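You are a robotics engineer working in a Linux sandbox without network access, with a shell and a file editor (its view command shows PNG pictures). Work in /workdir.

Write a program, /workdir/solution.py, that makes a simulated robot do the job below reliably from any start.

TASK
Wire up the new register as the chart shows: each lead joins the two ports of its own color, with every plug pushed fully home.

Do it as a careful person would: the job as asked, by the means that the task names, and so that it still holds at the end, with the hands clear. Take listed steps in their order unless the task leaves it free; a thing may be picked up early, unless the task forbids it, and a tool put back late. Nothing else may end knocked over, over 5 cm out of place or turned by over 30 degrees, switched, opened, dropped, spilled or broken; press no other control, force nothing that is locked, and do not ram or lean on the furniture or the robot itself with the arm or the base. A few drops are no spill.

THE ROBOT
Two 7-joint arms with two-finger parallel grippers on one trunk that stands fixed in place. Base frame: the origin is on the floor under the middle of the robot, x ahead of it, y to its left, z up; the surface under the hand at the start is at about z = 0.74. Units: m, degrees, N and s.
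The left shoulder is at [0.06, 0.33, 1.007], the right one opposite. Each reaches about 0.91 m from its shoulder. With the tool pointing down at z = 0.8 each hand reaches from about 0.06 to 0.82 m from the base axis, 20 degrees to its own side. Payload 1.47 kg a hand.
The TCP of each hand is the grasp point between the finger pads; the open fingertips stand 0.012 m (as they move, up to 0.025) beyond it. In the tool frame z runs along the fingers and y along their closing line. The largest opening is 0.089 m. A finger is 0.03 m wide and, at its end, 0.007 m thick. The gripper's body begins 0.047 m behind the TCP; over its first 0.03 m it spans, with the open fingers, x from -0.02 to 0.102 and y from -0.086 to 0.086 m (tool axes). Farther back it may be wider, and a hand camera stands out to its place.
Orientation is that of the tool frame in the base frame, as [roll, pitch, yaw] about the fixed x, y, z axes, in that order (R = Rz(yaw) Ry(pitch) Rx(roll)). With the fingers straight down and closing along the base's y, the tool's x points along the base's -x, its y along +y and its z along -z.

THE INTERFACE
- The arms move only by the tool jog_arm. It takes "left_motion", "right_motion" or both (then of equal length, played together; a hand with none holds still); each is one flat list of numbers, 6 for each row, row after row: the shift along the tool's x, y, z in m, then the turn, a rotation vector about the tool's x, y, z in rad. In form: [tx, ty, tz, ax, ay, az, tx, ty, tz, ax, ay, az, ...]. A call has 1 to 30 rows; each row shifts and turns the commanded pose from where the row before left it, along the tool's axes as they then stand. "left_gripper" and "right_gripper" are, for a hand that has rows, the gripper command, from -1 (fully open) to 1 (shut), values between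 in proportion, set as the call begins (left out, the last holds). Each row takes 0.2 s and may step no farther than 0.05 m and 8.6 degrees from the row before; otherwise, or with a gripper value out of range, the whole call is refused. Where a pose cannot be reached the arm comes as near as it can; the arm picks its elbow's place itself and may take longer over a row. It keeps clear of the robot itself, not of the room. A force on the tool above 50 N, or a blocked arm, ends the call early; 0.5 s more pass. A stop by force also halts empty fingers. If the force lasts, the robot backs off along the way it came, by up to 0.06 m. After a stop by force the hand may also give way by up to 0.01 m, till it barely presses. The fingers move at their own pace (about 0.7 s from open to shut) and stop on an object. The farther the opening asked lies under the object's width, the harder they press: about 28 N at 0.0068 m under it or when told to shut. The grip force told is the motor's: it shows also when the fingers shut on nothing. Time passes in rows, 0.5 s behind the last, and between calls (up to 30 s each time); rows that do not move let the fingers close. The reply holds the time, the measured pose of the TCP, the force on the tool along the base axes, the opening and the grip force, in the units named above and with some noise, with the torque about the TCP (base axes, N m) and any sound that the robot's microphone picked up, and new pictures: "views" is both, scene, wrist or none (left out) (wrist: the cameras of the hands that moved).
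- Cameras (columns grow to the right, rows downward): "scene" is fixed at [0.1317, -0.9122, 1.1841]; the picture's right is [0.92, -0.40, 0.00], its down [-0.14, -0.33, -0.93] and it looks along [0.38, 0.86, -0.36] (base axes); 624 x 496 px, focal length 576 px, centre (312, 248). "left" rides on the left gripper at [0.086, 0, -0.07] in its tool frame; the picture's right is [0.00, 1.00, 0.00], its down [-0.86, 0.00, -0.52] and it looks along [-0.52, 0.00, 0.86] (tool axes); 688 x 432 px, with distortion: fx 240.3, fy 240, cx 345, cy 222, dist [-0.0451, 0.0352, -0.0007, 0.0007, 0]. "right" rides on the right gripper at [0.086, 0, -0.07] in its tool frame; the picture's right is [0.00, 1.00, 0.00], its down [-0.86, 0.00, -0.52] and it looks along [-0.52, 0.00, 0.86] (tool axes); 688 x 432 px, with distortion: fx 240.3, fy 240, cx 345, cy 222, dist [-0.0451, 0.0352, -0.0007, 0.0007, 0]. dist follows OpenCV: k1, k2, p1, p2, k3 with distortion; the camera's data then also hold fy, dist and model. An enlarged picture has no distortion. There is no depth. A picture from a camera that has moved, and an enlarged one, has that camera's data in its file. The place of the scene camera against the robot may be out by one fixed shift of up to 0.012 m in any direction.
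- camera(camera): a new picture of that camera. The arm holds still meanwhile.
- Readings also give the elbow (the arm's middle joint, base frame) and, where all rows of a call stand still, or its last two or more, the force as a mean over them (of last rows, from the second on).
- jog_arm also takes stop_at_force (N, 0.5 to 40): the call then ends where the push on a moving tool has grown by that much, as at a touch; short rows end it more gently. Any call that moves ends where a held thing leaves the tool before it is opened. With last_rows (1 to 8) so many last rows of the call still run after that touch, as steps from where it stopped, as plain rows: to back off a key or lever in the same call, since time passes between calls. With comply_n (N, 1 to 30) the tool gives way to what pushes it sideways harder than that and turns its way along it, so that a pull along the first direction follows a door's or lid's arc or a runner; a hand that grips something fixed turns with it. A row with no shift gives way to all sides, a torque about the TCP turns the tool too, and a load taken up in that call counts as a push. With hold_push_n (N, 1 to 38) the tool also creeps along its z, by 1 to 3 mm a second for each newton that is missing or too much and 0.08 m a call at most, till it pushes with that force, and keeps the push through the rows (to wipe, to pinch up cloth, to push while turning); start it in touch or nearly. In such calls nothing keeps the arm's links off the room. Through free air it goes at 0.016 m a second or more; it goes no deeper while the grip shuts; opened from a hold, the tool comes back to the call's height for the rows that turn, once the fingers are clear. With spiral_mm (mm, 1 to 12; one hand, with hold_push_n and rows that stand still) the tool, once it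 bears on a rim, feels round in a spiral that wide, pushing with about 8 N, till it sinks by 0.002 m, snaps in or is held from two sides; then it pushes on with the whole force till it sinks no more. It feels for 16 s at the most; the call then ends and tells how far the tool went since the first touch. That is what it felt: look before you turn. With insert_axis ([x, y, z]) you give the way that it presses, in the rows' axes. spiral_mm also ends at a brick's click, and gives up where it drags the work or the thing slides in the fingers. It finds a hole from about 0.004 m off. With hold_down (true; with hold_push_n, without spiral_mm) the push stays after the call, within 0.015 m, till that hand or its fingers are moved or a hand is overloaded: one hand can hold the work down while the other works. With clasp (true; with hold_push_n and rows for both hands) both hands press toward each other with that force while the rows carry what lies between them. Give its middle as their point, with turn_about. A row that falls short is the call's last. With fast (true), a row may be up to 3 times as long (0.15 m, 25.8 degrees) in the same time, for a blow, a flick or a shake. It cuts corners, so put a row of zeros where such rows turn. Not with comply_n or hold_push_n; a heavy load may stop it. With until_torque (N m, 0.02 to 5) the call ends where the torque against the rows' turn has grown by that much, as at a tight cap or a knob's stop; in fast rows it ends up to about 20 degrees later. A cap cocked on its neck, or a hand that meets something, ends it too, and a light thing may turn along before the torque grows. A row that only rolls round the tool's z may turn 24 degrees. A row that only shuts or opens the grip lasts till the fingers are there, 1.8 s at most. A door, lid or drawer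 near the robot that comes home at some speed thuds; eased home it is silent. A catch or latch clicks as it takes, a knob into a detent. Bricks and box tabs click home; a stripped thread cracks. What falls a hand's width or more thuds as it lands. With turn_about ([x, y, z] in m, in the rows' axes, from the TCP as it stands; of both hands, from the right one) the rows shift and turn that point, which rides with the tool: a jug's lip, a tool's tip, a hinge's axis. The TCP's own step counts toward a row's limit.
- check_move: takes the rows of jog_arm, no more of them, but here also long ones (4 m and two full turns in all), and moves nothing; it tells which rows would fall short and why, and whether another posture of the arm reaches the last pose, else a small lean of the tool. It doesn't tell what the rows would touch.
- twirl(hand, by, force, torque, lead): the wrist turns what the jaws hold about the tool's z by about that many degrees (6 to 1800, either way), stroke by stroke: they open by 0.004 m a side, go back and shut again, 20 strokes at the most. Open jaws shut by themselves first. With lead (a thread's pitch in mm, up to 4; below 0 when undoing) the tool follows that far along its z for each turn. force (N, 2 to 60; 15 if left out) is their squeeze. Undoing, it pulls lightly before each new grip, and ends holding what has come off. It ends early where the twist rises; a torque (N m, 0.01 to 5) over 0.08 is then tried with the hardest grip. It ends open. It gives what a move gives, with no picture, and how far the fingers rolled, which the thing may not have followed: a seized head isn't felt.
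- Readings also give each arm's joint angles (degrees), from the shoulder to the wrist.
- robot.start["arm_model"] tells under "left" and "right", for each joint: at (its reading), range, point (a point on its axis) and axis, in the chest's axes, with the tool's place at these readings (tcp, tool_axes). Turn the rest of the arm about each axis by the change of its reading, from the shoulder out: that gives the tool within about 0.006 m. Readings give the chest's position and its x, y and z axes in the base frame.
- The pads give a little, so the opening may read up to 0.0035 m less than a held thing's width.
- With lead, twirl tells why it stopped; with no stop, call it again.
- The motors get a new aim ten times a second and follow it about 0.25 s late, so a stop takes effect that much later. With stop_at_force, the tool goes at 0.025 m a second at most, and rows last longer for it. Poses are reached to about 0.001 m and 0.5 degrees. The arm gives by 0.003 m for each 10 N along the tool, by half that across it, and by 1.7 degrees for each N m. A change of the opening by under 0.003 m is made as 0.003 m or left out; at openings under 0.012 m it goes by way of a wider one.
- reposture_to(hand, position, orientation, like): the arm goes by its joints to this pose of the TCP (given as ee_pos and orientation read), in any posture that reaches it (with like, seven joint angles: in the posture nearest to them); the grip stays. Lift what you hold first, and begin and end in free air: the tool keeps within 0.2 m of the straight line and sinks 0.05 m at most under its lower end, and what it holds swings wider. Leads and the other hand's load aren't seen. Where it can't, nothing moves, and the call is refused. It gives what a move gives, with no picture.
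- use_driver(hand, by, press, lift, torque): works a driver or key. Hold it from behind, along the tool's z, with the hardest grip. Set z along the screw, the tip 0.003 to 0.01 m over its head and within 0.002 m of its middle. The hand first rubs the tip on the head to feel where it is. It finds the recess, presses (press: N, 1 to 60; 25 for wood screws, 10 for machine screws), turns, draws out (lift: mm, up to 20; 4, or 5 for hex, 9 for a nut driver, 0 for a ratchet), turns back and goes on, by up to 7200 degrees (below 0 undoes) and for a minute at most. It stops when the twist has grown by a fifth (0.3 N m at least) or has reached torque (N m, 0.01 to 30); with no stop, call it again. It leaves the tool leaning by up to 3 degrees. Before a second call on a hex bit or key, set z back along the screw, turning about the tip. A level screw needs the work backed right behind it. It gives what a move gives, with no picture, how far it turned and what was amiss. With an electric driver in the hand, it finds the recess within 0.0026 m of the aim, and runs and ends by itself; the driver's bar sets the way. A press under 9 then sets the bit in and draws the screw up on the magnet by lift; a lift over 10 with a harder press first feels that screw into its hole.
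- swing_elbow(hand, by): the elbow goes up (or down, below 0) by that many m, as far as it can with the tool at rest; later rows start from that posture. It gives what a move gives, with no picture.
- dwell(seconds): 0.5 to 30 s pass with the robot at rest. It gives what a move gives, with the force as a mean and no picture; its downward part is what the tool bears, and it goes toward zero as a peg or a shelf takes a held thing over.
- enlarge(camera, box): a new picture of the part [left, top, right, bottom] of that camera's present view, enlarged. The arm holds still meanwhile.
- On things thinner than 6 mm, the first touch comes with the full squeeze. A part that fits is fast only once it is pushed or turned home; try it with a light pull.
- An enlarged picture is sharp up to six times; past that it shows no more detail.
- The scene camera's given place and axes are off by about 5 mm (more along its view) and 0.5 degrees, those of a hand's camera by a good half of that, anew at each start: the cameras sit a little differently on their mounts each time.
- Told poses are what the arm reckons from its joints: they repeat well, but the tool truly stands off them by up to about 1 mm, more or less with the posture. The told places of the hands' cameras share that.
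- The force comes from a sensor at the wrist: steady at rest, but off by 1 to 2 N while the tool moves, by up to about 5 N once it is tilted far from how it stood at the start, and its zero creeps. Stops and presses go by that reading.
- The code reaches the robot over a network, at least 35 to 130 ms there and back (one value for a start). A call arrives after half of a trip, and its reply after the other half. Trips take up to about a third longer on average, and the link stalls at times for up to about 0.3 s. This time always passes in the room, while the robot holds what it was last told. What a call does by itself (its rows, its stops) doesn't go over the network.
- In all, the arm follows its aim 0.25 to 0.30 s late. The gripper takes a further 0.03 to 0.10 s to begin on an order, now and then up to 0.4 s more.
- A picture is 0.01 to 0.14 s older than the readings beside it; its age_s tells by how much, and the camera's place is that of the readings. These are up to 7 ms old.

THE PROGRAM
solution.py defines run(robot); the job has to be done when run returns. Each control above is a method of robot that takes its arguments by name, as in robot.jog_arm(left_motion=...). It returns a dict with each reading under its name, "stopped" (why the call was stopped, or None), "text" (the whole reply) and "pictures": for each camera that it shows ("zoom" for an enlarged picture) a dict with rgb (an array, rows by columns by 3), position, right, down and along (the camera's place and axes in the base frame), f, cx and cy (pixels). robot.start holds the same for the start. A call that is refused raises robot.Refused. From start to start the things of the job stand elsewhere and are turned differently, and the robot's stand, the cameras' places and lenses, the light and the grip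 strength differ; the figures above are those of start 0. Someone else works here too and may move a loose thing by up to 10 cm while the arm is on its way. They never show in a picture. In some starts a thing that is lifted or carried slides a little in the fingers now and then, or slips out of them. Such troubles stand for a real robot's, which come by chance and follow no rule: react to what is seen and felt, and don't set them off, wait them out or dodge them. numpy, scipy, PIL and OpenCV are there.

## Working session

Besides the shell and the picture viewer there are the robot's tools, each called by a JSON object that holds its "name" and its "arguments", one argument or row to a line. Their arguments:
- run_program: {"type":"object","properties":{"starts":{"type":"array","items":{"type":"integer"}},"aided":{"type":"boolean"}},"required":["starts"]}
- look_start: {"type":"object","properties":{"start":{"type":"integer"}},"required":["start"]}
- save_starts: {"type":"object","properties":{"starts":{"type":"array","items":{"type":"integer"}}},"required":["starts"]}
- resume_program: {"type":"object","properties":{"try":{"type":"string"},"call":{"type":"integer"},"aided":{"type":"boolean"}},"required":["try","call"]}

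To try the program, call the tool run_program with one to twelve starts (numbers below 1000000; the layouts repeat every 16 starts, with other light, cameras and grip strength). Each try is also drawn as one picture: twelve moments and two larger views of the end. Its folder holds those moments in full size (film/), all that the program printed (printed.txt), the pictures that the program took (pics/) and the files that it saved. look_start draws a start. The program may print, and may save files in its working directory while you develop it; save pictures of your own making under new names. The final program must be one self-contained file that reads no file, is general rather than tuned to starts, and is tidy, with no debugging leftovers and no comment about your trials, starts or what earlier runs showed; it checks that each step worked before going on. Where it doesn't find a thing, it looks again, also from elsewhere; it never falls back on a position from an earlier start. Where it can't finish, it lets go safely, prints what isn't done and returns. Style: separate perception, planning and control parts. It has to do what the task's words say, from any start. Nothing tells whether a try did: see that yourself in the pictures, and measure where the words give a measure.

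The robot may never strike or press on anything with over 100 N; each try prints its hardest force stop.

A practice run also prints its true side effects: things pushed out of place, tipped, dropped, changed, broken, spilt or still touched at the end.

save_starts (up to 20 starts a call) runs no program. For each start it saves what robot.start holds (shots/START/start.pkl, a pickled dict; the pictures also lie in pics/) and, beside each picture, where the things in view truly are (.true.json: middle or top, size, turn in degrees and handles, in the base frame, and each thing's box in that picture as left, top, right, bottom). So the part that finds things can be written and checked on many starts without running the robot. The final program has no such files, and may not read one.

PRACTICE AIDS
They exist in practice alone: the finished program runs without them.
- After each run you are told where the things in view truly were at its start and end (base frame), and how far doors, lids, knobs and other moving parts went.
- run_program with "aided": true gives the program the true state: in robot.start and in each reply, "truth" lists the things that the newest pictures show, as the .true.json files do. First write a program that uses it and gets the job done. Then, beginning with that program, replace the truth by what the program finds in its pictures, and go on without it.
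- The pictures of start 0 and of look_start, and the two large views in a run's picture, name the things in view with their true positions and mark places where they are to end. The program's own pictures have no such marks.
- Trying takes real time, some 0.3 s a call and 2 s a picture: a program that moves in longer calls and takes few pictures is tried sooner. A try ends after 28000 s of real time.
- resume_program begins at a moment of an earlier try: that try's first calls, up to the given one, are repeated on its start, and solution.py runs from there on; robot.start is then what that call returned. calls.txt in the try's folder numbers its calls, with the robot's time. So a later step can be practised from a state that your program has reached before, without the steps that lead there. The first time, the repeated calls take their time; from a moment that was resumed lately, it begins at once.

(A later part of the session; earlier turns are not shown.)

```bash
cd /workdir && cat src/30_plugs.py
```

```text
# ----------------------------------------------------------------------------
# Perception: plugs and cables
# ----------------------------------------------------------------------------

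def body_corners(section, inset=0.0):
    halves = np.array([HALF_BODY, section[0] / 2, section[1] / 2]) - inset
    return np.array(list(itertools.product((-1, 1), repeat=3))) * halves


def body_outline(view, pose, section):
    """The silhouette of a plug's rounded body from this view, but for where its collar hides it."""
    corners = body_corners(section, BODY_ROUNDING)
    hull = corners[cv2.convexHull(view.project(pose.apply(corners)).astype(np.float32), returnPoints=False).ravel()]
    sides = list(zip(hull, np.roll(hull, -1, axis=0)))
    outline = Outline([(start, end, (0, 0, 0)) for start, end in sides], BODY_ROUNDING, spacing=0.0007)
    behind = np.linspace(-HALF_BODY, -HALF_BODY - 2 * COLLAR, 30)[:, None] * X
    collar = view.project(pose.apply(behind))
    distance = np.linalg.norm(outline.pixels(view, pose)[0][:, None] - collar, axis=2).min(1)
    return outline.part(distance > 0.0043 * view.focal[0] / view.depth(pose.p))


class TableMap:
    """One view laid out on the table, a millimetre a cell, with the places of each colour."""

    CELL = 0.001
    LEVEL = 0.005
    OVERHANG = 0.045

    def __init__(self, view, row, ports):
        self.view = view
        depth, half_length = TABLE_DEPTH + self.OVERHANG, TABLE_HALF_LENGTH - 0.005
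        self.frame = row @ Pose(np.array([-depth, -half_length, self.LEVEL]))
        cells = grid(np.arange(0, depth, self.CELL), np.arange(0, 2 * half_length, self.CELL))
        pixels = view.project(self.frame.apply(cells))
        rgb = sample(view.rgb, pixels)
        brightness = rgb.mean(2)
        self.seen = view.shows(pixels)
        self.grey = np.median(brightness[self.seen]) if self.seen.any() else 1.0
        self.seen &= rgb.max(2) > 0.45 * self.grey
        plain = self.seen & (np.ptp(rgb, axis=2) < 0.2 * brightness)
        filled = np.where(plain, np.maximum(brightness, 0.85 * self.grey), self.grey)
        grey = cv2.medianBlur(np.clip(filled, 1, 255).astype(np.uint8), 61).astype(np.float32)
        self.masks = {colour: mask * self.seen for colour, mask in colour_masks(rgb, grey).items()}
        self.masks["white"][:round(self.OVERHANG / self.CELL) + 2] = 0  # the floor
        self.masks["white"][-14:] = 0  # the devices' shiny feet
        self.clutter = np.max(list(self.masks.values()), axis=0)
        self.others = {colour: np.max([mask for name, mask in self.masks.items() if name != colour], axis=0)
                       for colour in SHAPES}
        self.loose = np.ones(self.seen.shape, bool)
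        for port in ports:
            if port.filled:
                self.loose &= ~self.body_mask(port.seat, (FLAT.width, SQUARE.height), 0.005)

    def cells(self, points):
        """The map's (column, row) where the view shows these points."""
        rays = points - self.view.origin
        reach = (self.frame.p[2] - self.view.origin[2]) / rays[..., 2:]
        return self.frame.local(self.view.origin + reach * rays)[..., 1::-1] / self.CELL

    def body_mask(self, pose, section, margin):
        """The cells that a plug's body, grown by a margin, covers in the view."""
        corners = self.cells(pose.apply(body_corners(section, -margin))).round().astype(np.int32)
        return cv2.fillConvexPoly(np.zeros(self.seen.shape, np.uint8), cv2.convexHull(corners), 1) > 0

    def at(self, layer, points):
        cells = self.cells(points)
        return ndimage.map_coordinates(layer, [cells[..., 1], cells[..., 0]], order=0)

    def place_of(self, cell):
        return self.frame.apply(np.r_[cell, 0] * self.CELL)


def nearest_table(tables, point):
    return min(tables, key=lambda table: np.linalg.norm(table.view.origin - point))


def plug_template(width, heading):
    """Weights for a plug's own colour, 2 mm a cell: for it on the body and the tail, against it all round."""
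    cells = Pose(np.zeros(3), turn("z", heading)).local(grid(*[(np.arange(86) - 42.5) * TableMap.CELL] * 2))
    along, across = cells[..., 0], np.abs(cells[..., 1])
    body = (np.abs(along) < HALF_BODY - 0.001) & (across < width / 2 - 0.001)
    tail = (along < -HALF_BODY - 0.003) & (along > -0.040) & (across < 0.0022)
    nose = (along > HALF_BODY + 0.006) & (along < 0.040) & (across < 0.004)
    flank = (np.abs(along) < HALF_BODY + 0.012) & (across > width / 2 + 0.002) & (across < width / 2 + 0.008)
    shoulder = (np.abs(np.abs(along) - HALF_BODY - 0.007) < 0.004) & (across > 0.005) & (across < width / 2 + 0.002)
    inside = body / body.sum() + 0.5 * tail / tail.sum()
    outside = 0.4 * nose / nose.sum() + 0.6 * flank / flank.sum() + 0.5 * shoulder / shoulder.sum()
    return 4 * halved(inside), 4 * halved(outside)


def halved(layer):
    return cv2.resize(layer.astype(np.float32), None, fx=0.5, fy=0.5, interpolation=cv2.INTER_AREA)


HEADINGS = np.arange(0, 360, 8)
TEMPLATES = {shape: [plug_template(shape.width, heading) for heading in HEADINGS] for shape in (FLAT, SQUARE, BARREL)}


def match_plug(table, colour, own, allowed, cell):
    """The score and the pose of the best fit of a plug near this cell of the map."""
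    search, reach = 16, 16 + 43
    window = tuple(slice(index, index + 2 * reach) for index in cell)
    own, allowed = (halved(np.pad(layer, reach)[window]) for layer in (own, allowed))
    scores = np.array([cv2.matchTemplate(allowed, inside, cv2.TM_CCORR) - cv2.matchTemplate(own, outside, cv2.TM_CCORR)
                       for inside, outside in TEMPLATES[SHAPES[colour]]])
    k, *shift = np.unravel_index(np.argmax(scores), scores.shape)
    return scores.max(), Pose(table.place_of(cell + 2 * np.array(shift) - search - 0.5), table.frame.turned(HEADINGS[k]).R)


def plug_candidates(table, colour):
    """Scores and rough poses of what looks like a loose plug of this colour, even if a cable crosses it."""
    own = table.masks[colour] * table.loose
    allowed = np.maximum(own, 0.6 * table.others[colour])
    thick = cv2.GaussianBlur(own, (0, 0), 4.0)
    peaks = np.argwhere((thick == cv2.dilate(thick, np.ones((21, 21)))) & (thick > 0.62))
    peaks = sorted(peaks, key=lambda cell: -thick[tuple(cell)])
    spots = [cell for k, cell in enumerate(peaks) if all(np.linalg.norm(cell - other) > 8 for other in peaks[:k])]
    return [match_plug(table, colour, own, allowed, cell) for cell in spots[:10]]


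def refine_plug(table, colour, rough):
    """Fits the body's silhouette, lying flat and lying on its side. Returns the better plug, or None."""
    view, shade = table.view, colour_shade(table.view, colour)
    scale = view.focal[0] / view.depth(rough.p)
    fits = []
    for on_side in (False,) if SHAPES[colour].is_round else (False, True):
        section = Plug(colour, rough, on_side).section
        rest = rough.at_height(TABLE_Z + section[1] / 2)
        rest = Pose(view.on_plane(view.project(rough.p), rest.p, Z)[0], rough.R)

        def place(values):
            return rest @ Pose(np.r_[values[:2], 0], turn("z", values[2]))

        outline = body_outline(view, rest, section)
        reaches = np.maximum(np.array([0.004, 0.002, 0.001]) * scale, 2)
        values, _ = fit_outline(view, shade, outline, place, (0.004, 0.004, 8), reaches)
        offsets, _ = edge_offsets(shade, *outline.pixels(view, place(values)), reaches[1])
        misfit = np.mean(np.minimum(np.abs(offsets) / scale, 0.002)) + 0.0002 * on_side
        fits.append((misfit, Plug(colour, place(values), on_side, table)))
    misfit, plug = min(fits, key=lambda fit: fit[0])
    return plug if misfit < 0.0014 else None


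def find_plugs(tables, colour, wanted):
    """At most so many loose plugs of one colour: the surest ones, each from the nearest view."""
    sightings = [(score - np.linalg.norm(pose.p - table.view.origin), pose, table)
                 for table in tables for score, pose in plug_candidates(table, colour) if score > 0.9]
    plugs = []
    for _, pose, table in sorted(sightings, key=lambda sighting: -sighting[0]):
        if len(plugs) < wanted and all(lie_apart(pose, table, plug) for plug in plugs):
            plug = refine_plug(table, colour, pose)
            if plug:
                plug.cable = trace_cable(table, colour, plug.pose.ahead(-HALF_BODY - COLLAR))
                plugs.append(plug)
    return plugs


def lie_apart(pose, table, plug):
    """Whether a sighting is another plug than this one. Two views put the same plug a little apart."""
    along, across, _ = np.abs(plug.pose.local(pose.p))
    return along > 0.024 or across > (0.011 if table is plug.table else 0.016)


CABLE_STEP = 0.006


def trace_cable(table, colour, start):
    """Follows a cable backward from a pose on it, also under other cables. Points are CABLE_STEP apart."""
    allowed = np.maximum(table.masks[colour], 0.4 * table.others[colour])
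    points, heading = [start.at_height(TABLE_Z + CABLE / 2).p], start.yaw + 180
    bends, last_seen = np.arange(-40, 41, 4), 1
    while len(points) < min(LEAD_LENGTH / CABLE_STEP, last_seen + 8):
        angles = np.radians(heading + bends)
        ways = np.c_[np.cos(angles), np.sin(angles), np.zeros(len(angles))]
        probes = points[-1] + ways[:, None] * np.linspace(0.003, 0.014, 8)[:, None]
        scores = table.at(allowed, probes).mean(1)
        best = np.argmax(ndimage.gaussian_filter1d(scores, 1.2) - 0.15 * (bends / 40) ** 2)
        if scores[best] < 0.25:
            break
        heading += bends[best]
        points.append(points[-1] + CABLE_STEP * ways[best])
        if table.at(table.masks[colour], points[-1][None])[0] > 0.3:
            last_seen = len(points)
    return centred(table, colour, np.array(points[:last_seen]))


def centred(table, colour, cable):
    """The traced points, each moved across to the cable's middle."""
    if len(cable) < 3:
        return cable
    normals = np.cross(Z, np.gradient(cable, axis=0))
    normals /= np.linalg.norm(normals, axis=1, keepdims=True)
    offsets = np.linspace(-0.006, 0.006, 13)
    weights = table.at(table.masks[colour], cable[:, None] + normals[:, None] * offsets[:, None])
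    return cable + normals * (weights @ offsets / (weights.sum(1) + 0.5))[:, None]


def sag(cable, index, span):
    """From a point of a cable to the middle of the chord that reaches so many points to either side."""
    return (cable[index - span] + cable[index + span]) / 2 - cable[index]


def bend_index(cable):
    """Where a traced cable bends most about its middle; None if too little of it shows."""
    middle = range(22, min(len(cable) - 5, 48))
    return max(middle, key=lambda index: np.linalg.norm(sag(cable, index, 5)), default=None)


def covered_length(plug):
    """How much of a plug's cable lies under other leads."""
    steps = np.arange(0, len(plug.cable) - 1, 0.125)
    points = np.stack([np.interp(steps, np.arange(len(plug.cable)), column) for column in plug.cable.T], 1)
    table = plug.table
    is_covered = table.at(table.others[plug.colour], points) > table.at(table.masks[plug.colour], points) + 0.3
    return is_covered.sum() * CABLE_STEP / 8


def cable_pose(cable, index):
    """The pose on a traced cable at one of its points, heading for its first."""
    return Pose(cable[index], turn("z", azimuth(cable[max(index - 2, 0)] - cable[index + 2])))


def cable_through(table, colour, place):
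    """The pose on a straight piece of cable that runs through this place, or None."""
    piece = grid(np.linspace(-0.015, 0.015, 16), (-0.0012, 0, 0.0012))
    poses = [Pose(place, turn("z", degrees)) for degrees in range(0, 180, 4)]
    scores = table.at(table.masks[colour], np.array([pose.apply(piece) for pose in poses])).mean((1, 2))
    return poses[np.argmax(scores)] if scores.max() > 0.6 else None


def piece_shift(table, colour, piece):
    """The least shift that puts these points of a cable onto it as this map shows it, or None."""
    shifts = grid(*[np.arange(-0.03, 0.0301, 0.001)] * 2).reshape(-1, 3)
    matches = table.at(cv2.GaussianBlur(table.masks[colour], (0, 0), 1.5), shifts[:, None] + piece).mean(1)
    best = np.argmax(matches - 6 * np.linalg.norm(shifts, axis=1))
    return shifts[best] if matches[best] > 0.4 else None


def hidden_plugs(tables, colour, known):
    """Plugs at those ends of the longest piece of a lead's cable that lie at none of the known points."""
    traces = [(np.zeros((0, 3)), None)]
    for table in tables:
        cells = np.argwhere(ndimage.binary_erosion(table.masks[colour] * table.loose > 0.6))
        for cell in cells[::len(cells) // 5 + 1]:
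            seed = cable_through(table, colour, table.place_of(cell))
            if seed:
                halves = trace_cable(table, colour, seed), trace_cable(table, colour, seed.turned(180))
                traces.append((np.vstack([halves[0][::-1], halves[1][1:]]), table))
    cable, table = max(traces, key=lambda trace: len(trace[0]))
    ends = [Plug(colour, cable_pose(way, 4).ahead(0.026), False, table, way[4:], True)
            for way in (cable, cable[::-1]) if len(cable) > 15]
    gaps = [min((np.linalg.norm((end.pose.p - point)[:2]) for point in known), default=1) for end in ends]
    return [ends[k] for k in np.argsort(gaps)[::-1] if gaps[k] > 0.04]


def loose_plugs(tables, ports):
    """The plugs that are still to be plugged in."""
    plugs = []
    for colour in SHAPES:
        own = [port for port in ports if port.colour == colour]
        wanted = sum(not port.filled for port in own)
        found = find_plugs(tables, colour, wanted) if wanted else []
        if wanted and not found:
            found = hidden_plugs(tables, colour, [port.seat.p for port in own if port.filled])[:wanted]
        plugs += found
    return plugs


def holds_plug(tables, port):
    """Whether the nearest view shows a plug of the port's colour in it."""
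    table = nearest_table(tables, port.pose.p)
    back = grid(np.linspace(-0.013, -0.003, 6), np.linspace(-0.003, 0.003, 4), SHAPES[port.colour].height / 2)
    rgb = sample(table.view.rgb, table.view.project(port.seat.apply(back)))
    return colour_masks(rgb, table.grey)[port.colour].mean() > 0.3


def measure_held_plug(view, colour, expected):
    """The pose of the plug between the fingers, which may have slid from the expected one; or None."""
    shape, shade = SHAPES[colour], colour_shade(view, colour)

    def place(values):
        along, across, widening, lengthening = values
        return expected @ Pose(np.array([along, across, 0]), np.diag([1 + lengthening, 1 + widening, 1]))

    outline, ends = (body_outline(view, expected, (shape.width, shape.height)) for _ in range(2))
    ends.part(np.abs(ends.tangents[:, 1]) > 0.7)
    ends.part(np.abs(ends.points[:, 1]) > 0.003)
    trials = [(along, 0, 0, 0) for along in np.arange(-0.009, 0.0091, 0.0005)]
    start = best_placement(view, shade, ends, place, trials, 3)
    values, found = fit_outline(view, shade, outline, place, (0.004, 0.0005, 0.05, 0.01), (4, 3, 2), start)
    return place(values * (1, 1, 0, 0)) if found.mean() > 0.4 else None
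```

```bash
cd /workdir && cat src/40_plan.py
```

```text
# ----------------------------------------------------------------------------
# Planning: poses and paths of the hand
# ----------------------------------------------------------------------------

DOWN = np.diag([-1.0, 1.0, -1.0])   # fingers down, the camera behind them
HOVER = 0.065                       # the height of the last look and of carrying
LANE = 0.10                         # this far from the devices the hand can turn freely
HANGING = LOOP_LENGTH + 0.06        # the height at which a lead that is held by its bend hangs free
STAND_OFF = 0.030                   # how far before its seat a plug is lined up
DRAW = 0.05                         # how far a plug is pulled out by its cable before it is lifted
GRIP_SETBACK = 0.005                # the fingers' middle behind that of the body
SPARE_OPENING = 0.010


def camera_pose(place, heading, tilt):
    """The tool's pose that puts its camera at this place. A tilt above zero lets it look farther ahead."""
    R = turn("z", heading) @ turn("y", -tilt) @ DOWN
    return Pose(np.asarray(place) - R @ CAMERA_PLACE, R)


def overview_pose(row, side, shift=(0.0, 0.0)):
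    """The pose from which a hand sees its half of the table, with its wrist in the middle of its range."""
    place = row.apply([shift[0] - 0.135, OUTWARD[side] * (0.27 + shift[1]), 0.36])
    return camera_pose(place, row.yaw + 180, -16)


def parking_pose(side):
    return Pose(SHOULDERS[side] + (0.26, 0.17 * OUTWARD[side], 0), turn("z", 180) @ DOWN)


def hand_points(opening):
    """The hand's outermost points, in the tool's frame; the first four are the fingers' ends."""
    finger, knuckle = opening / 2 + FINGER_THICKNESS, 0.054 + 0.36 * opening
    corners = [(0.015, finger, FINGER_END), (-0.015, finger, FINGER_END), (0.02, knuckle, -0.045),
               (-0.02, knuckle, -0.045), (-0.02, knuckle, -0.075), (0.02, knuckle, -0.075), (-0.038, 0.04, -0.077),
               (-0.053, 0.03, -0.083), (-0.053, 0.03, -0.12), (0.11, 0.03, -0.06), (0.11, 0.03, -0.11)]
    return np.array([(x, sign * y, z) for x, y, z in corners for sign in (1, -1)])


def is_clear(row, tool, opening):
    """Whether the hand keeps off the devices and their feet."""
    depth, _, height = row.local(tool.apply(hand_points(opening))).T
    in_device = [(depth > back - 0.005) & (height < top + 0.003) for back, top in DEVICE_STEPS]
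    return not np.any(in_device) and np.all(depth[:4] < -0.014)


def resting_on_table(tool, opening, rise):
    """This pose, raised or lowered till the hand's lowest point is so far over the table."""
    return tool.moved((TABLE_Z + rise - tool.apply(hand_points(opening))[:, 2].min()) * Z)


def in_lane(row, tool, distance=LANE):
    """This pose, drawn back from the devices to at least that distance."""
    return tool.moved(-max(row.local(tool.p)[0] + distance, 0) * row.R[:, 0])


def swing(start, end, degrees, pivot=None):
    """Poses from start to end that turn the way round that is nearest to so many degrees.

    They lie on a straight line or, with a pivot, on an arc about it.
    """
    degrees += wrap(end.yaw - start.yaw - degrees)
    shares = np.linspace(0, 1, 6)[1:]
    places = start.p + shares[:, None] * (end.p - start.p)
    if pivot is not None:
        first, last = (complex(*(pose.p - pivot)[:2]) for pose in (start, end))
        spokes = (abs(first) + shares * (abs(last) - abs(first))) * np.exp(1j * (np.angle(first) + shares * np.angle(last / first)))
        places[:, :2] = pivot[:2] + np.c_[spokes.real, spokes.imag]
    return [Pose(place, end.turned((share - 1) * degrees).R) for place, share in zip(places, shares)]


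@dataclass
class Grip:
    """Where and how the hand takes a plug or, if `piece` holds some of its points, a cable."""
    spot: Pose                  # its x runs along the plug or the cable, toward the tip
    width: float
    piece: np.ndarray = None
    tilt: float = 0.0           # the hand leans back by this much
    is_reversed: bool = False   # the camera is on the tip's side
    rise: float = 0.0005        # of the fingers' ends over the table
    cost: float = 0.0

    @property
    def is_on_cable(self):
        return self.piece is not None

    @property
    def opening(self):
        return self.width + SPARE_OPENING

    @property
    def tool(self):
        R = self.spot.R @ turn("z", 180 * self.is_reversed) @ turn("y", -self.tilt) @ DOWN
        return resting_on_table(Pose(self.spot.p - (FINGER_END - 0.004) * R[:, 2], R), self.opening, self.rise)

    def is_near(self, other):
        return self.is_on_cable == other.is_on_cable and np.linalg.norm(self.spot.p - other.spot.p) < 0.012


@dataclass
class PlugMove:
    """A plug's way from `start` to a better place on the table. The other jobs are variations of it."""
    plug: Plug
    grip: Grip
    start: Pose
    target: Pose
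    carrying_turn: float
    side: str = None
    reaching_turn: float = 0.0  # of the hand, from the overview to the grip
    cost: float = 0.0
    pivot: np.ndarray = None    # the lead's bend, which stays put if the plug goes round it

    @property
    def held(self):
        """What is carried, in the tool's frame."""
        return self.grip.tool.inverse() @ self.start

    def approach_path(self, row, start):
        """From high over the table to the hover over the grip."""
        hover = self.grip.tool.moved(HOVER * Z)
        return swing(start, in_lane(row, hover.moved(0.04 * Z), 0.14), self.reaching_turn) + [hover]

    def lifting_path(self, start):
        """From the grip to the height of carrying. A cable is first pulled back, to get its plug free."""
        if not self.grip.is_on_cable:
            return [start.moved(HOVER * Z)]
        drawn = start.moved(0.01 * Z - DRAW * self.grip.spot.R[:, 0])
        return [start.moved(0.008 * Z), drawn, drawn.moved(0.02 * Z)]

    def carrying_path(self, row, lifted, end):
        """Over the other leads and down."""
        above = end.at_height(max(lifted.p[2], end.p[2]))
        first, last = in_lane(row, lifted), in_lane(row, above)
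        return [first, *(in_lane(row, pose) for pose in swing(first, last, self.carrying_turn, self.pivot)), above, end]

    def end_pose(self, held):
        return resting_on_table(self.target @ held.inverse(), self.grip.opening, max(self.grip.rise, 0) / 4 + 0.002)

    def farthest_pose(self, end):
        return end

    def key_poses(self):
        """The poses that ask most of the arm, each with the turn that is made from the grip on."""
        return [(self.grip.tool, 0), (self.end_pose(self.held), self.carrying_turn)]

    def whole_path(self, row, start):
        """The whole way, with some turn to spare at the grip and at the target."""
        tool, end = self.grip.tool, self.end_pose(self.held)
        lifting, spare = self.lifting_path(tool), 4 * np.sign(self.reaching_turn + np.array([0, self.carrying_turn]))
        return [*self.approach_path(row, start), tool.turned(spare[0]), *lifting,
                *self.carrying_path(row, lifting[-1], end), self.farthest_pose(end).turned(spare[1])]


@dataclass
class Insertion(PlugMove):
    """A plug's way into its port."""
    port: Port = None

    def end_pose(self, held):
        return self.target.ahead(-STAND_OFF) @ held.inverse()

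    def farthest_pose(self, end):
        return end.moved((STAND_OFF + 0.015) * self.target.R[:, 0])


@dataclass
class LeadMove(PlugMove):
    """A whole lead's way to another place, hanging from its bend. The x of its poses points from there to the plugs.

    It is peeled off the table and laid down again along a slope, so that nothing is dragged.
    """
    ends: np.ndarray = None

    def lifting_path(self, start):
        peeled = start.moved(0.85 * (self.ends - self.start.p) * (1, 1, 0) + 0.9 * LOOP_LENGTH * Z)
        return [start.moved(0.008 * Z), peeled, peeled.at_height(start.p[2] + HANGING)]

    def touchdown(self, end):
        return end.moved((LOOP_LENGTH + 0.01) * self.target.R[:, 0] + LOOP_LENGTH * Z)

    def carrying_path(self, row, lifted, end):
        touchdown = self.touchdown(end)
        return [*swing(in_lane(row, lifted), touchdown.at_height(lifted.p[2]), self.carrying_turn), touchdown,
                touchdown.toward(end, 0.93), end]

    def key_poses(self):
        (tool, _), (end, turned) = super().key_poses()
        lifted = self.lifting_path(tool)[-1]
        return [(tool, 0), (lifted, 0), (self.touchdown(end).at_height(lifted.p[2]), turned), (end, turned)]


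def strain(side, tool, turned):
    """How near a pose, turned so far from the overview, is to the arm's limits; from 1 on it is beyond them."""
    reach = tool.p - 0.25 * tool.R[:, 2] - SHOULDERS[side]
    wrist = abs(azimuth(reach) - 12 * OUTWARD[side] - turned)
    return max(0, (wrist - 165) / 75, (np.linalg.norm(reach) - 0.60) / 0.15)


def with_hands(row, job):
    """A job as either hand could do it, the easiest way first, but for what is plainly out of reach."""
    poses, jobs = job.key_poses(), []
    nearest = wrap(job.grip.tool.yaw - row.yaw)
    for side, reaching in itertools.product(SIDES, (nearest, nearest - np.copysign(360, nearest))):
        effort = max(strain(side, pose, reaching + turned) for pose, turned in poses)
        if effort < 1:
            jobs.append(replace(job, side=side, reaching_turn=reaching, cost=effort + abs(reaching) / 1000))
    return sorted(jobs, key=lambda job: job.cost) if jobs and is_clear(row, poses[-1][0], job.grip.opening) else []


# ----------------------------------------------------------------------------
# Planning: grips
# ----------------------------------------------------------------------------

ROLL = 52               # a plug that is laid down at this lean falls off its side
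BLOCKED = 2.0           # a grip that costs this much for what lies in its way is not tried


def obstruction(plug, grip):
    """The cost of what lies where the fingers come down, and across what they are to grip."""
    table, spot = plug.table, grip.spot.at_height(TABLE_Z)
    foreign = table.others[plug.colour]
    along = np.arange(-FINGER_HALF_WIDTH, FINGER_HALF_WIDTH + 0.004, 0.002)
    beside = np.arange(grip.width / 2 + 0.002, grip.opening / 2 + FINGER_THICKNESS, 0.0015)
    if grip.is_on_cable:
        between, in_the_way = grid(along, np.linspace(-0.5, 0.5, 6) * grip.width, CABLE), foreign
    else:
        between = grid(along, np.linspace(-0.3, 0.3, 4) * grip.width, plug.section[1])
        in_the_way = np.where(table.body_mask(plug.pose, plug.section, 0.002), foreign, table.clutter)
    under_fingers = table.at(in_the_way, spot.apply(grid(along, np.r_[beside, -beside], CABLE / 2)))
    return 6 * np.mean(under_fingers > 0.5) + 25 * np.mean(table.at(foreign, spot.apply(between)) > 0.5)


def body_grip(plug, **style):
    return Grip(plug.pose.ahead(-GRIP_SETBACK), SHAPES[plug.colour].width, **style)


def cable_grips(cable, index, cost):
    """The two grips at a point of a cable, wide enough for its bend there."""
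    bend = (sag(cable, index, 2) + sag(cable, index, 3)) / 2
    grip = Grip(cable_pose(cable, index).moved(bend / 2), CABLE + 0.003 + np.linalg.norm(bend),
                cable[max(index - 6, 0):index + 7], rise=-0.0015, cost=cost)
    return [grip, replace(grip, is_reversed=True)]


def inserting_grips(plug):
    return [] if plug.is_hidden else [body_grip(plug, tilt=5), body_grip(plug, tilt=13, cost=0.4)]


def rolling_grips(plug):
    return [body_grip(plug, is_reversed=is_reversed, rise=0.008) for is_reversed in (False, True)]


def moving_grips(plug):
    grips = [] if plug.is_hidden else [body_grip(plug), body_grip(plug, is_reversed=True, cost=0.2)]
    for index in (4, 6, 8, 11, 14, 18, 22, 27, 32):
        if index + 3 < len(plug.cable):
            grips += cable_grips(plug.cable, index, 0.2 + 0.04 * index)
    return grips


def usable(row, plug, grips):
    """Those of the grips that the hand has room for, with the cost of what lies in their way."""
    for grip in grips:
        tool = grip.tool
        has_room = all(is_clear(row, tool.moved(rise * Z), grip.opening) for rise in (0, 0.03, HOVER))
        if has_room and (cost := obstruction(plug, grip)) < BLOCKED:
            yield replace(grip, cost=grip.cost + cost)


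# ----------------------------------------------------------------------------
# Planning: places
# ----------------------------------------------------------------------------

# Where the three leads of one half of the row wait, in the order in which they are plugged in:
# the bend's distance from the devices and from the row's middle, and whether the plugs point outward.
# There no lead is swept or covered by one that goes before it.
HOMES = ((0.22, 0.04, True), (0.235, 0.62, False), (0.135, 0.62, False))


def mate_of(thing, things):
    return next((other for other in things if other.colour == thing.colour and other is not thing), None)


def of_colour(things, colour):
    return [thing for thing in things if thing.colour == colour]


def assign_homes(row, ports, plugs):
    """Each lead's rank and home. On either half, the lead with the outermost port goes last."""
    def across(things, colour):
        return [row.local(thing.pose.p)[1] for thing in of_colour(things, colour)] or [0.0]

    homes = {}
    for outward in (1, -1):
        colours = [colour for colour in SHAPES if outward * np.mean(across(ports, colour)) > 0]
        colours.sort(key=lambda colour: np.abs(across(ports, colour)).max())
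        colours[:-1] = sorted(colours[:-1], key=lambda colour: outward * np.mean(across(plugs, colour)))
        for rank, colour in enumerate(colours):
            depth, distance, points_outward = HOMES[min(rank, len(HOMES) - 1)]
            heading = 90 * outward * (1 if points_outward else -1)
            homes[colour] = rank, row @ Pose(np.array([-depth, outward * distance, 0]), turn("z", heading))
    return homes


def distance_from(home, bend, ends):
    """How far a lead with its bend and its plugs at these places is from its home."""
    return np.linalg.norm((bend - home.p)[:2]) + 0.5 * np.linalg.norm((ends - home.ahead(0.8 * LOOP_LENGTH).p)[:2])


def lead_places(row, colour, home, tables):
    """Places for a whole lead, the best first: (cost, distance from its home, the bend's pose)."""
    footprint = grid(np.arange(-0.02, LOOP_LENGTH + 0.02, 0.003), np.arange(-0.04, 0.0401, 0.003))
    places = []
    for depth, y, heading in itertools.product(np.arange(0.11, 0.24, 0.025), np.linspace(-0.62, 0.62, 43), (90, -90)):
        pose = row @ Pose(np.array([-depth, y, 0]), turn("z", heading))
        if abs(row.local(pose.ahead(LOOP_LENGTH).p)[1]) < TABLE_HALF_LENGTH - 0.1:
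            table = nearest_table(tables, pose.ahead(LOOP_LENGTH / 2).p)
            distance = distance_from(home, pose.p, pose.ahead(0.8 * LOOP_LENGTH).p)
            places.append((distance + 10 * table.at(table.others[colour], pose.apply(footprint)).mean(), distance, pose))
    return sorted(places, key=lambda place: place[0])


def port_side(port, ports):
    """1 for the left one of a colour's two ports, -1 for the right one."""
    return 1 if port.pose.p[1] > mate_of(port, ports).pose.p[1] else -1


def end_side(plug, plugs):
    """1 if the plug is the left end of its lead's loop, looking the way that it points, else -1."""
    def leftness(end, other):
        headings = np.unwrap(azimuth(np.diff(end.cable, axis=0)), period=360)
        bend = np.clip((headings[-1] - headings[0]) / 150, -1, 1) if len(headings) else 0
        return bend - (np.clip(end.pose.local(other.pose.p)[1] / 0.03, -1, 1) if other else 0)

    mate = mate_of(plug, plugs)
    return 1 if leftness(plug, mate) > (leftness(mate, plug) if mate else 0) else -1


def port_for(plug, plugs, ports):
    """The plug's port: the one that is left, or the one on its own side of the loop."""
    free = [port for port in of_colour(ports, plug.colour) if not port.filled]
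    return max(free, key=lambda port: port_side(port, ports) * end_side(plug, plugs))


def turn_into(port, ports, pose):
    """The turn that lines a plug up with its port and leaves the lead in a plain loop."""
    bias = 45 * port_side(port, ports)
    return -(wrap(pose.yaw - port.pose.yaw - bias) + bias)


def insertion(plug, grip, port, ports):
    bend = bend_index(plug.cable)
    return Insertion(plug, grip, plug.pose, port.seat, turn_into(port, ports, plug.pose),
                     pivot=bend and plug.cable[bend], port=port)


def resting_places(row, plug, port, ports, tables):
    """Free places near a plug, from which a hand could plug it in: (that job, the turn to get there)."""
    anchor, whole_turn = mate_of(port, ports), turn_into(port, ports, plug.pose)
    around = grid(np.arange(-0.04, 0.036, 0.004), np.arange(-0.028, 0.0281, 0.004))
    _, across, height = row.local(plug.pose.p)
    places = []
    for x, y in itertools.product(np.arange(-0.24, -0.089, 0.025), across + np.arange(-0.15, 0.151, 0.03)):
        spot = row.apply([x, y, height])
        table, distance = nearest_table(tables, spot), np.linalg.norm(spot - plug.pose.p)
        if abs(y) > TABLE_HALF_LENGTH - 0.07 or anchor.filled and np.linalg.norm(spot - anchor.pose.p) > 0.8 * LEAD_LENGTH:
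            continue
        for turned in np.array([0, 0.4, 0.7, 1]) * whole_turn:
            pose = Pose(spot, plug.pose.turned(turned).R)
            if distance > 0.03 or abs(turned) > 30 or plug.on_side:
                clutter = table.at(table.others[plug.colour], pose.apply(around)).mean()
                places.append((12 * clutter + 5 * distance + abs(turned) / 300 + 5 * max(0, x + 0.125), pose, turned))
    ranked = []
    for cost, pose, turned in sorted(places, key=lambda place: place[0])[:100]:
        moved = replace(plug, pose=pose, cable=plug.cable[:0])
        for job in with_hands(row, insertion(moved, body_grip(moved, tilt=5), port, ports))[:1]:
            ranked.append((cost + job.cost, job, turned))
    return [(job, turned) for _, job, turned in sorted(ranked, key=lambda entry: entry[0])]


# ----------------------------------------------------------------------------
# Planning: what to do next
# ----------------------------------------------------------------------------

class Planner:
    """Chooses jobs, and remembers what went wrong. `is_possible` tells whether an arm can follow a job's path.

    Each kind of job is offered as options (cost, jobs); the cheapest one that is possible is done.
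    """

    MOST_LEAD_MOVES = 4
    MOVING_COST = 1.3

    def __init__(self, row, ports, is_possible):
        self.row, self.ports, self.is_possible = row, ports, is_possible
        self.homes = None
        self.failed, self.on_their_sides = [], []
        self.lead_moves, self.detours, self.rolls = Counter(), Counter(), Counter()

    def note(self, job, setback):
        colour = job.plug.colour
        if setback:
            self.failed.append(job)
        if isinstance(setback, LiesOnItsSide):
            self.on_their_sides.append(job.plug)
        elif isinstance(job, LeadMove):
            self.lead_moves[colour] += 0.5 if setback else 1
        elif job.plug.on_side:
            self.rolls[colour] += 1
        elif setback or not isinstance(job, Insertion):
            self.detours[colour] += 1

    def is_begun(self, colour):
        return any(port.filled for port in of_colour(self.ports, colour))

    def failure_cost(self, grip):
        return 1.2 * sum(old.grip.is_near(grip) for old in self.failed)

    def tidying_options(self, ends, tables):
        """Ways to bring a loose lead nearer to its home; one that lies on top and whose home is free goes first."""
        plug = max(ends, key=lambda end: len(end.cable))
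        middle, bend = np.mean([end.pose.p for end in ends], axis=0), bend_index(plug.cable)
        if bend is None or self.is_begun(plug.colour) or self.lead_moves[plug.colour] >= self.MOST_LEAD_MOVES:
            return
        home = self.homes[plug.colour][1]
        distance = distance_from(home, plug.cable[bend], middle)
        places = [place for place in lead_places(self.row, plug.colour, home, tables) if place[1] < distance - 0.07]
        covered = min(100 * covered_length(plug), 0.6)
        for index in range(bend - 4, min(bend + 5, len(plug.cable) - 3), 2):
            for grip in usable(self.row, plug, cable_grips(plug.cable, index, 0.15 * abs(index - bend))):
                start = grip.spot.turned(np.copysign(90, sag(plug.cable, bend, 5) @ grip.spot.R[:, 1]))
                jobs = ((cost, job) for cost, _, place in places for job in with_hands(
                    self.row, LeadMove(plug, grip, start, place, wrap(place.yaw - start.yaw), ends=middle)))
                for cost, job in itertools.islice(jobs, 6):
                    yield 5 * cost + covered + grip.cost + self.failure_cost(grip) + 0.5 * job.cost, [job]

    def inserting_options(self, plug, port):
        for grip in usable(self.row, plug, inserting_grips(plug)):
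            for job in with_hands(self.row, insertion(plug, grip, port, self.ports)):
                failures = sum(getattr(old, "port", None) is port and old.side == job.side for old in self.failed)
                yield grip.cost + self.failure_cost(grip) + job.cost + 0.2 * failures, [job]

    def moving_options(self, plug, port, tables):
        @functools.cache
        def places():
            reachable = (place for place in resting_places(self.row, plug, port, self.ports, tables)[:12]
                         if self.is_possible(place[0]))
            return list(itertools.islice(reachable, 3))

        def jobs(grip):
            roll = ROLL * port_side(port, self.ports) * (-1) ** self.rolls[plug.colour] if plug.on_side else 0
            for following, turned in places():
                target = following.start @ Pose(np.zeros(3), turn("x", roll))
                yield from with_hands(self.row, PlugMove(plug, grip, plug.pose, target, turned))[:2]

        for grip in usable(self.row, plug, rolling_grips(plug) if plug.on_side else moving_grips(plug)):
            yield self.MOVING_COST + grip.cost + self.failure_cost(grip) * (not plug.on_side), jobs(grip)

    def order_cost(self, plug, port):
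        """A lead that is begun is finished first. Of two loose plugs, the one goes first that spares the other.

        That is the one whose port is a leg's length from the bend; failing that, the one that draws the lead out.
        """
        cost = 0.6 * max(0, self.detours[plug.colour] - 2)
        if self.is_begun(plug.colour):
            return cost
        rank, home = self.homes[plug.colour]
        own, other = (np.linalg.norm(end.pose.p - home.p) for end in (port, mate_of(port, self.ports)))
        goes_first = own < other if min(own, other) < LOOP_LENGTH + 0.05 else own > other
        return cost + 4 * (rank + 1) + 2 * (not goes_first)

    def plugging_options(self, plug, plugs, tables):
        plug.on_side = any(old.colour == plug.colour and np.linalg.norm(old.pose.p - plug.pose.p) < 0.012
                           for old in self.on_their_sides)
        port = port_for(plug, plugs, self.ports)
        options = [*self.moving_options(plug, port, tables), *(() if plug.on_side else self.inserting_options(plug, port))]
        return [(self.order_cost(plug, port) + cost, jobs) for cost, jobs in options]

    def cheapest(self, options):
        jobs = itertools.chain.from_iterable(jobs for _, jobs in sorted(options, key=lambda option: option[0]))
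        return next(filter(self.is_possible, jobs), None)

    def choose(self, plugs, tables):
        """The next job, or None."""
        self.homes = self.homes or assign_homes(self.row, self.ports, plugs)
        leads = filter(None, (of_colour(plugs, colour) for colour in SHAPES))
        return (self.cheapest(option for ends in leads for option in self.tidying_options(ends, tables))
                or self.cheapest(option for plug in plugs for option in self.plugging_options(plug, plugs, tables)))
```

```bash
cd /workdir && cat src/50_control.py
```

```text
# ----------------------------------------------------------------------------
# Control: the arms
# ----------------------------------------------------------------------------

def rows_along(path):
    return [np.r_[start.local(end.p), start.turn_to(end)] for start, end in zip(path, path[1:])]


def motions(rows):
    """The arguments for these rows of each hand, filled up to one length."""
    count = max(map(len, rows.values()))
    return {f"{side}_motion": np.vstack([*own, np.zeros((count - len(own), 6))]).ravel().tolist()
            for side, own in rows.items()}


class Arms:
    """Both arms, with the latest readings."""

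    def __init__(self, robot):
        self.robot, self.readings = robot, robot.start
        self.arm = {side: Arm(self, side) for side in SIDES}

    def jog(self, rows, opening=None, **options):
        """Plays rows, given by side. Returns whether they all ran."""
        grippers = {} if opening is None else {f"{side}_gripper": 1 - 2 * opening[side] / FULL_OPENING for side in opening}
        for first in range(0, max(map(len, rows.values())), 30):
            part = {side: own[first:first + 30] for side, own in rows.items()}
            self.readings = self.robot.jog_arm(**motions(part), **grippers, **options)
            if self.readings["stopped"]:
                return False
        return True

    def follow(self, paths, opening=None, pace=1.0, **options):
        rows = {side: rows_along(subdivide([self.arm[side].pose, *path], 0.046 * pace, 8.2 * pace))
                for side, path in paths.items()}
        return self.jog(rows, opening, **options)

    def can_follow(self, paths):
        rows = {side: rows_along([self.arm[side].pose, *path]) for side, path in paths.items()}
        try:
            return "fall short" not in self.robot.check_move(**motions(rows))["text"]
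        except self.robot.Refused:
            return False


class Arm:
    """One arm, with its gripper and its camera."""

    def __init__(self, arms, side):
        self.arms, self.side = arms, side
        self.lens, self.lens_pose = View(arms.readings["pictures"][side]), self.pose
        self.shift, self.gains = np.zeros(3), np.ones(3)
        self.wrist_sense = np.sign(arms.readings["arm_model"][side]["axis"][-1][2])
        self.easy_posture = None

    def read(self, name):
        return np.array(self.arms.readings[f"{self.side}_{name}"], float)

    @property
    def pose(self):
        return Pose(self.read("ee_pos"), turn("xyz", self.read("orientation")))

    @property
    def force(self):
        return self.read("wrist_force")

    @property
    def width(self):
        return float(self.read("gripper_width"))

    @property
    def heard_snap(self):
        return "snap" in self.arms.readings.get("heard", "")

    @property
    def unwinding(self):
        """The turn about the vertical that brings the wrist to the middle of its range."""
        return -self.wrist_sense * self.read("joint angles")[-1]

    def follow(self, path, opening=None, **options):
        return self.arms.follow({self.side: path}, None if opening is None else {self.side: opening}, **options)

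    def feel_along(self, path, force):
        """Follows a path till a force of this size stops the hand and stays. Returns whether it got to the end."""
        rest, width = self.force, self.width
        poses = subdivide([self.pose, *path], 0.045, 8)[1:]
        for _ in range(4):
            if self.follow(poses, stop_at_force=force):
                return True
            gaps = [np.dot(self.pose.gap_to(pose), (1, 0.002)) for pose in poses]
            if np.linalg.norm(self.force - rest) > 0.5 * force or self.width < width - 0.002 or gaps[-1] < 0.006:
                break
            poses = poses[min(np.argmin(gaps) + 1, len(poses) - 1):]
        return False

    def nudge(self, shift, rotation=np.zeros(3), **options):
        """Moves the arm's aim by one small step, given in the base's axes."""
        R = self.pose.R
        return self.arms.jog({self.side: [np.r_[shift @ R, rotation @ R]]}, **options)

    def set_opening(self, opening):
        self.arms.jog({self.side: [np.zeros(6)] * 2}, {self.side: opening})

    def view(self, picture):
        return View(picture, self.shift, self.gains)

    def picture(self):
        return self.arms.robot.camera(camera=self.side)["pictures"][self.side]

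    def enlarged(self, points):
        """An enlarged picture that takes in these points."""
        pixels = self.lens.project(self.lens_pose.apply(self.pose.local(points.reshape(-1, 3))))
        pixels = np.clip(pixels, 0, self.lens.rgb.shape[1::-1])
        box = np.r_[np.floor(pixels.min(0)), np.ceil(pixels.max(0))].astype(int).tolist()
        return self.arms.robot.enlarge(camera=self.side, box=box)["pictures"]["zoom"]


# ----------------------------------------------------------------------------
# Control: looking
# ----------------------------------------------------------------------------

WIDE_OPEN = {side: FULL_OPENING for side in SIDES}


def calibrate(arms):
    """Finds each camera's colour cast and true place from its open fingers, seen against the table."""
    pending = set(SIDES)
    for x, y in ((0.30, 0.22), (0.24, 0.12), (0.36, 0.32), (0.28, 0.40)):
        arms.follow({side: [camera_pose((x, y * OUTWARD[side], TABLE_Z + 0.34), 0, -12)] for side in SIDES}, WIDE_OPEN)
        for arm in [arms.arm[side] for side in SIDES if side in pending]:
            picture = arm.enlarged(arm.pose.apply([(0.045, 0.07, 0.03), (-0.025, -0.06, 0.0), (0.045, -0.07, 0.03),
                                                   (-0.025, 0.06, 0.0)]))
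            shift = camera_shift(picture, arm.pose, arm.width)
            if shift is not None:
                arm.shift, arm.gains = shift, colour_gains(picture)
                pending.remove(arm.side)
        if not pending:
            return


def survey(arms):
    """Looks at the devices' fronts from more and more places till all ports are found. Returns them and their row."""
    views, found = [], None
    for x, left, right in ((0.30, 0.22, -0.32), (0.36, 0.05, -0.48), (0.36, 0.36, -0.14), (0.26, 0.14, -0.24)):
        places = {"left": (x, left, TABLE_Z + 0.31), "right": (x, right, TABLE_Z + 0.31)}
        arms.follow({side: [camera_pose(place, 0, 20)] for side, place in places.items()})
        views += [arm.view(arm.picture()) for arm in arms.arm.values()]
        found = find_ports(views)
        if found and len(found[0]) == 2 * len(SHAPES):
            break
    return found


def look_over_table(arms, row, ports, shift):
    """Brings both hands to their overviews, in their usual postures, and maps the table."""
    goals = {side: overview_pose(row, side, shift) for side in SIDES}
    paths = {}
    for side, arm in arms.arm.items():
        drawn_back = in_lane(row, arm.pose.at_height(max(arm.pose.p[2], TABLE_Z + 0.13)), 0.14)
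        paths[side] = [drawn_back, *swing(drawn_back, goals[side], arm.unwinding)]
    arms.follow(paths, WIDE_OPEN)
    for side, arm in arms.arm.items():
        joints = arm.read("joint angles")
        distance, degrees = arm.pose.gap_to(goals[side])
        if arm.easy_posture is None:
            arm.easy_posture = joints
        if distance > 0.02 or degrees > 8 or np.abs(joints - arm.easy_posture).max() > 80:
            orientation = Rotation.from_matrix(goals[side].R).as_euler("xyz", degrees=True)
            try:
                arms.readings = arms.robot.reposture_to(hand=side, position=goals[side].p.tolist(),
                                                        orientation=orientation.tolist(), like=arm.easy_posture.tolist())
            except arms.robot.Refused:
                arm.follow([goals[side]])
    return [TableMap(arm.view(arm.picture()), row, ports) for arm in arms.arm.values()]


def look_at_grip(arm, row, ports, job):
    """The job, with its plug and its grip as the hand that hovers over them sees them."""
    plug, grip = job.plug, job.grip
    table = TableMap(arm.view(arm.enlarged(grip.spot.apply(grid((-0.055, 0.055), (-0.05, 0.05))))), row, ports)
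    if grip.is_on_cable:
        shift = piece_shift(table, plug.colour, grip.piece)
        if shift is not None:
            return replace(job, plug=replace(plug, table=table), start=job.start.moved(shift),
                           grip=replace(grip, spot=grip.spot.moved(shift), piece=grip.piece + shift))
    else:
        for seen in sorted(find_plugs([table], plug.colour, 2), key=lambda seen: seen.pose.gap_to(plug.pose)):
            if np.all(np.less(seen.pose.gap_to(plug.pose), (0.02, 25))):
                return replace(job, plug=replace(seen, on_side=plug.on_side), start=seen.pose,
                               grip=replace(grip, spot=body_grip(seen).spot))
    raise Setback("it is no longer where it lay")


def home_in(arm, row, ports, job):
    """Looks and shifts till the hand is right over the grip, and checks that the fingers have room."""
    for _ in range(3):
        aim, job = job.grip.spot, look_at_grip(arm, row, ports, job)
        grip = job.grip
        if not is_clear(row, grip.tool.moved(-0.003 * row.R[:, 0]), grip.opening):
            break
        if abs(aim.local(grip.spot.p)[1]) > 0.007:
            arm.follow([grip.tool.moved(HOVER * Z)])
            continue
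        in_the_way = obstruction(job.plug, grip)
        if in_the_way > 1.5 * BLOCKED:
            break
        if in_the_way > 0.25 and not grip.is_on_cable:
            grip.rise = max(grip.rise, CABLE + 0.0005)
        return job
    raise Setback("there is no room for the fingers")


def look_at_port(arm, port, held):
    """Measures the port and the plug that is held before it. Returns the plug's pose in the tool's frame."""
    expected = arm.pose @ held
    area = np.vstack([expected.apply(body_corners((0.024, 0.02), -0.005)), port.pose.apply([(0, 0, 0.02)])])
    view = arm.view(arm.enlarged(area))
    plug = measure_held_plug(view, port.colour, expected)
    port.pose = measure_port(view, port, SHAPES[port.colour].width) or port.pose
    return arm.pose.inverse() @ plug if plug else held


# ----------------------------------------------------------------------------
# Control: picking up, laying down and plugging in
# ----------------------------------------------------------------------------

TOUCH = 4.0             # ends a descent
SNAG = 6.0              # ends a carry
RIM_PUSH = 15.0         # a plug that has not begun to slide in by then stands on the rim
HARDEST_PUSH = 40.0
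GIVE = np.array([0.0004, 0.00025, 0.00025])  # of the arm, in m per N: along a push and across it


def other_side(side):
    return SIDES[1 - SIDES.index(side)]


def hover(arms, row, job):
    """Brings the hand over the grip, while the other hand makes way."""
    arm, idle = arms.arm[job.side], other_side(job.side)
    path = job.approach_path(row, arm.pose)
    arms.follow({job.side: path, idle: [parking_pose(idle)]}, {job.side: job.grip.opening})
    if arm.pose.gap_to(path[-1])[0] > 0.01:
        raise Setback("the hand did not get over it")


def take_hold(arm, job):
    """Comes down, shuts the fingers and checks by their width what they hold. Returns its pose in the tool's frame."""
    grip, shape = job.grip, SHAPES[job.plug.colour]
    arm.follow([grip.tool.moved(0.035 * Z)])
    if not arm.feel_along([grip.tool], TOUCH) and not grip.is_on_cable:
        arm.nudge(0.0005 * Z)
    if arm.pose.p[2] - replace(grip, rise=0).tool.p[2] > (0.002 if grip.is_on_cable else max(grip.rise, CABLE) + 0.002):
        raise Setback("a finger came down on something")
    arm.set_opening(0)
    is_exact = isinstance(job, Insertion)
    if is_exact and not shape.is_round and abs(arm.width - shape.height) < 0.001:
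        raise LiesOnItsSide("the plug lies on its side")
    if grip.is_on_cable:
        is_held = 0.001 < arm.width < CABLE + 0.002
    else:
        is_held = abs(arm.width - shape.width) < 0.0006 if is_exact else arm.width > shape.height - 0.002
    if not is_held:
        raise Setback("the fingers did not get a clean hold")
    return Pose((arm.pose.inverse() @ job.start).p * (1, 0, 1), job.held.R) if is_exact else job.held


def carry(arm, row, job, held):
    width, start, end = arm.width, arm.pose, job.end_pose(held)
    if arm.feel_along(job.lifting_path(start), SNAG):
        path = job.carrying_path(row, arm.pose, end)
        if isinstance(job, LeadMove):
            arm.follow(path[:-1], pace=0.5)
            path = path[-1:]
        arm.feel_along(path, SNAG)
    elif isinstance(job, LeadMove):
        arm.feel_along([start.moved(0.005 * Z)], SNAG)
    if arm.width < width - 0.002:
        raise Setback("it slipped out of the fingers")
    if arm.pose.gap_to(end)[0] > 0.01:
        raise Setback("it was held back on the way")


def lay_down(arm, row):
    """Lowers what the hand holds to the table, well before the devices."""
    arm.feel_along([in_lane(row, arm.pose, 0.11)], SNAG)
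    arm.feel_along([resting_on_table(arm.pose, arm.width + SPARE_OPENING, 0.005)], TOUCH)


def let_go(arm):
    """Opens the fingers, a little for a plug and more for a cable, and draws them straight off."""
    arm.set_opening(max(arm.width + SPARE_OPENING, 0.028 * (arm.width < 2 * CABLE)))
    arm.feel_along([arm.pose.moved(-0.035 * arm.pose.R[:, 2])], 2 * SNAG)


def get_clear(arm, row):
    """Rises till no cable can hang on a finger unfelt. One that does is given slack and stripped off on the table."""
    for _ in range(4):
        low, rest = in_lane(row, arm.pose), arm.force
        if arm.feel_along([low, low.at_height(TABLE_Z + 0.28)], TOUCH):
            return
        pull = unit((arm.force - rest) * (1, 1, 0) + 1e-6 * row.R[:, 0])
        low = resting_on_table(in_lane(row, low.moved(0.04 * pull)), arm.width, 0.002)
        arm.feel_along([low], 2 * SNAG)
        arm.set_opening(0.05 if arm.width < 0.04 else 0.015)


def tip_in_port(arm, port, held):
    """Where the held plug's tip is, in the port's frame, and the turn that would line the plug up."""
    plug = arm.pose @ held
    tip = port.pose.local(plug.ahead(HALF_BODY + SHAPES[port.colour].tip).p)
    return tip, plug.R @ plug.turn_to(port.pose)


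def line_up(arm, port, held):
    """Brings the tip to just before the hole in ever shorter steps, each of which takes out the last one's miss."""
    for gap in (0.007, 0.003):
        arm.follow([port.seat.ahead(-SHAPES[port.colour].tip - gap) @ held.inverse()], stop_at_force=TOUCH)


def push_home(arm, port, held):
    """Pushes step by step, giving way sideways. Returns whether the plug snapped in."""
    rest, touched = arm.force, None
    for _ in range(45):
        tip, rotation = tip_in_port(arm, port, held)
        force = (arm.force - rest) @ port.pose.R
        if touched is None and -force[0] > 2.5:
            touched = tip[0]
        if -force[0] > HARDEST_PUSH or -force[0] > RIM_PUSH and tip[0] < touched + 0.001:
            break
        if tip[0] > SHAPES[port.colour].tip + 0.005:
            break
        step = -0.7 * tip if touched is None else 0.00012 * force
        step[0] = 0.0015 if touched is None else 0.002
        arm.nudge(port.pose.R @ step, 0.5 * rotation)
        if arm.heard_snap:
            arm.nudge(0.002 * port.pose.R[:, 0])
            unload(arm, rest)
            return True
    unload(arm, rest)
    return False


def unload(arm, rest):
    """Takes the arm's aim back till the hand hardly presses."""
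    for _ in range(4):
        force = arm.force - rest
        if np.linalg.norm(force) < 4:
            return
        arm.nudge(GIVE * force)


def feel_home(arm, port):
    """Feels round the rim in a spiral and pushes. Returns whether the plug snapped in."""
    axis = (port.pose.R[:, 0] @ arm.pose.R).tolist()
    arm.arms.jog({arm.side: [np.zeros(6)] * 10}, hold_push_n=25, spiral_mm=4, insert_axis=axis)
    return arm.heard_snap


def plug_in(arm, port, held):
    for attempt in range(3):
        held = look_at_port(arm, port, held)
        line_up(arm, port, held)
        if feel_home(arm, port) if attempt else push_home(arm, port, held):
            port.filled = True
            return
        arm.follow([port.seat.ahead(-STAND_OFF) @ held.inverse()])
    raise Setback("the plug did not go in")


def do_job(arms, row, ports, job):
    arm = arms.arm[job.side]
    hover(arms, row, job)
    job = home_in(arm, row, ports, job)
    try:
        held = take_hold(arm, job)
    except Setback:
        let_go(arm)
        raise
    try:
        carry(arm, row, job, held)
        if isinstance(job, Insertion):
            plug_in(arm, job.port, held)
    except Setback:
        if arm.width > 0.001:
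            lay_down(arm, row)
        let_go(arm)
        get_clear(arm, row)
        raise
    let_go(arm)


# ----------------------------------------------------------------------------
# The whole job
# ----------------------------------------------------------------------------

MOST_ROUNDS = 45
OTHER_OVERVIEWS = ((0.0, 0.0), (-0.05, -0.10), (0.02, 0.12), (-0.09, 0.04))


def wire_up(arms, row, ports):
    """Plugs in lead after lead, till the pictures show a plug in every port or nothing more can be done."""
    def is_possible(job):
        idle = other_side(job.side)
        return arms.can_follow({job.side: job.whole_path(row, arms.arm[job.side].pose), idle: [parking_pose(idle)]})

    planner, fruitless = Planner(row, ports, is_possible), 0
    for _ in range(MOST_ROUNDS):
        tables = look_over_table(arms, row, ports, OTHER_OVERVIEWS[fruitless])
        if all(port.filled for port in ports):
            return
        job = planner.choose(loose_plugs(tables, ports), tables)
        fruitless = 0 if job else fruitless + 1
        if fruitless == len(OTHER_OVERVIEWS):
            return
        if job:
            try:
                do_job(arms, row, ports, job)
                planner.note(job, None)
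            except Setback as setback:
                print(f"{job.plug.colour} lead: {setback}; looking again.")
                planner.note(job, setback)


def run(robot):
    arms = Arms(robot)
    calibrate(arms)
    ports, row = survey(arms) or ([], None)
    ports = [port for port in ports if mate_of(port, ports)]
    if ports:
        wire_up(arms, row, ports)
    undone = [colour for colour in SHAPES if sum(port.filled for port in ports if port.colour == colour) < 2]
    print(f"Not done: the {', '.join(undone)} lead(s)." if undone else "All leads are plugged in.")
```

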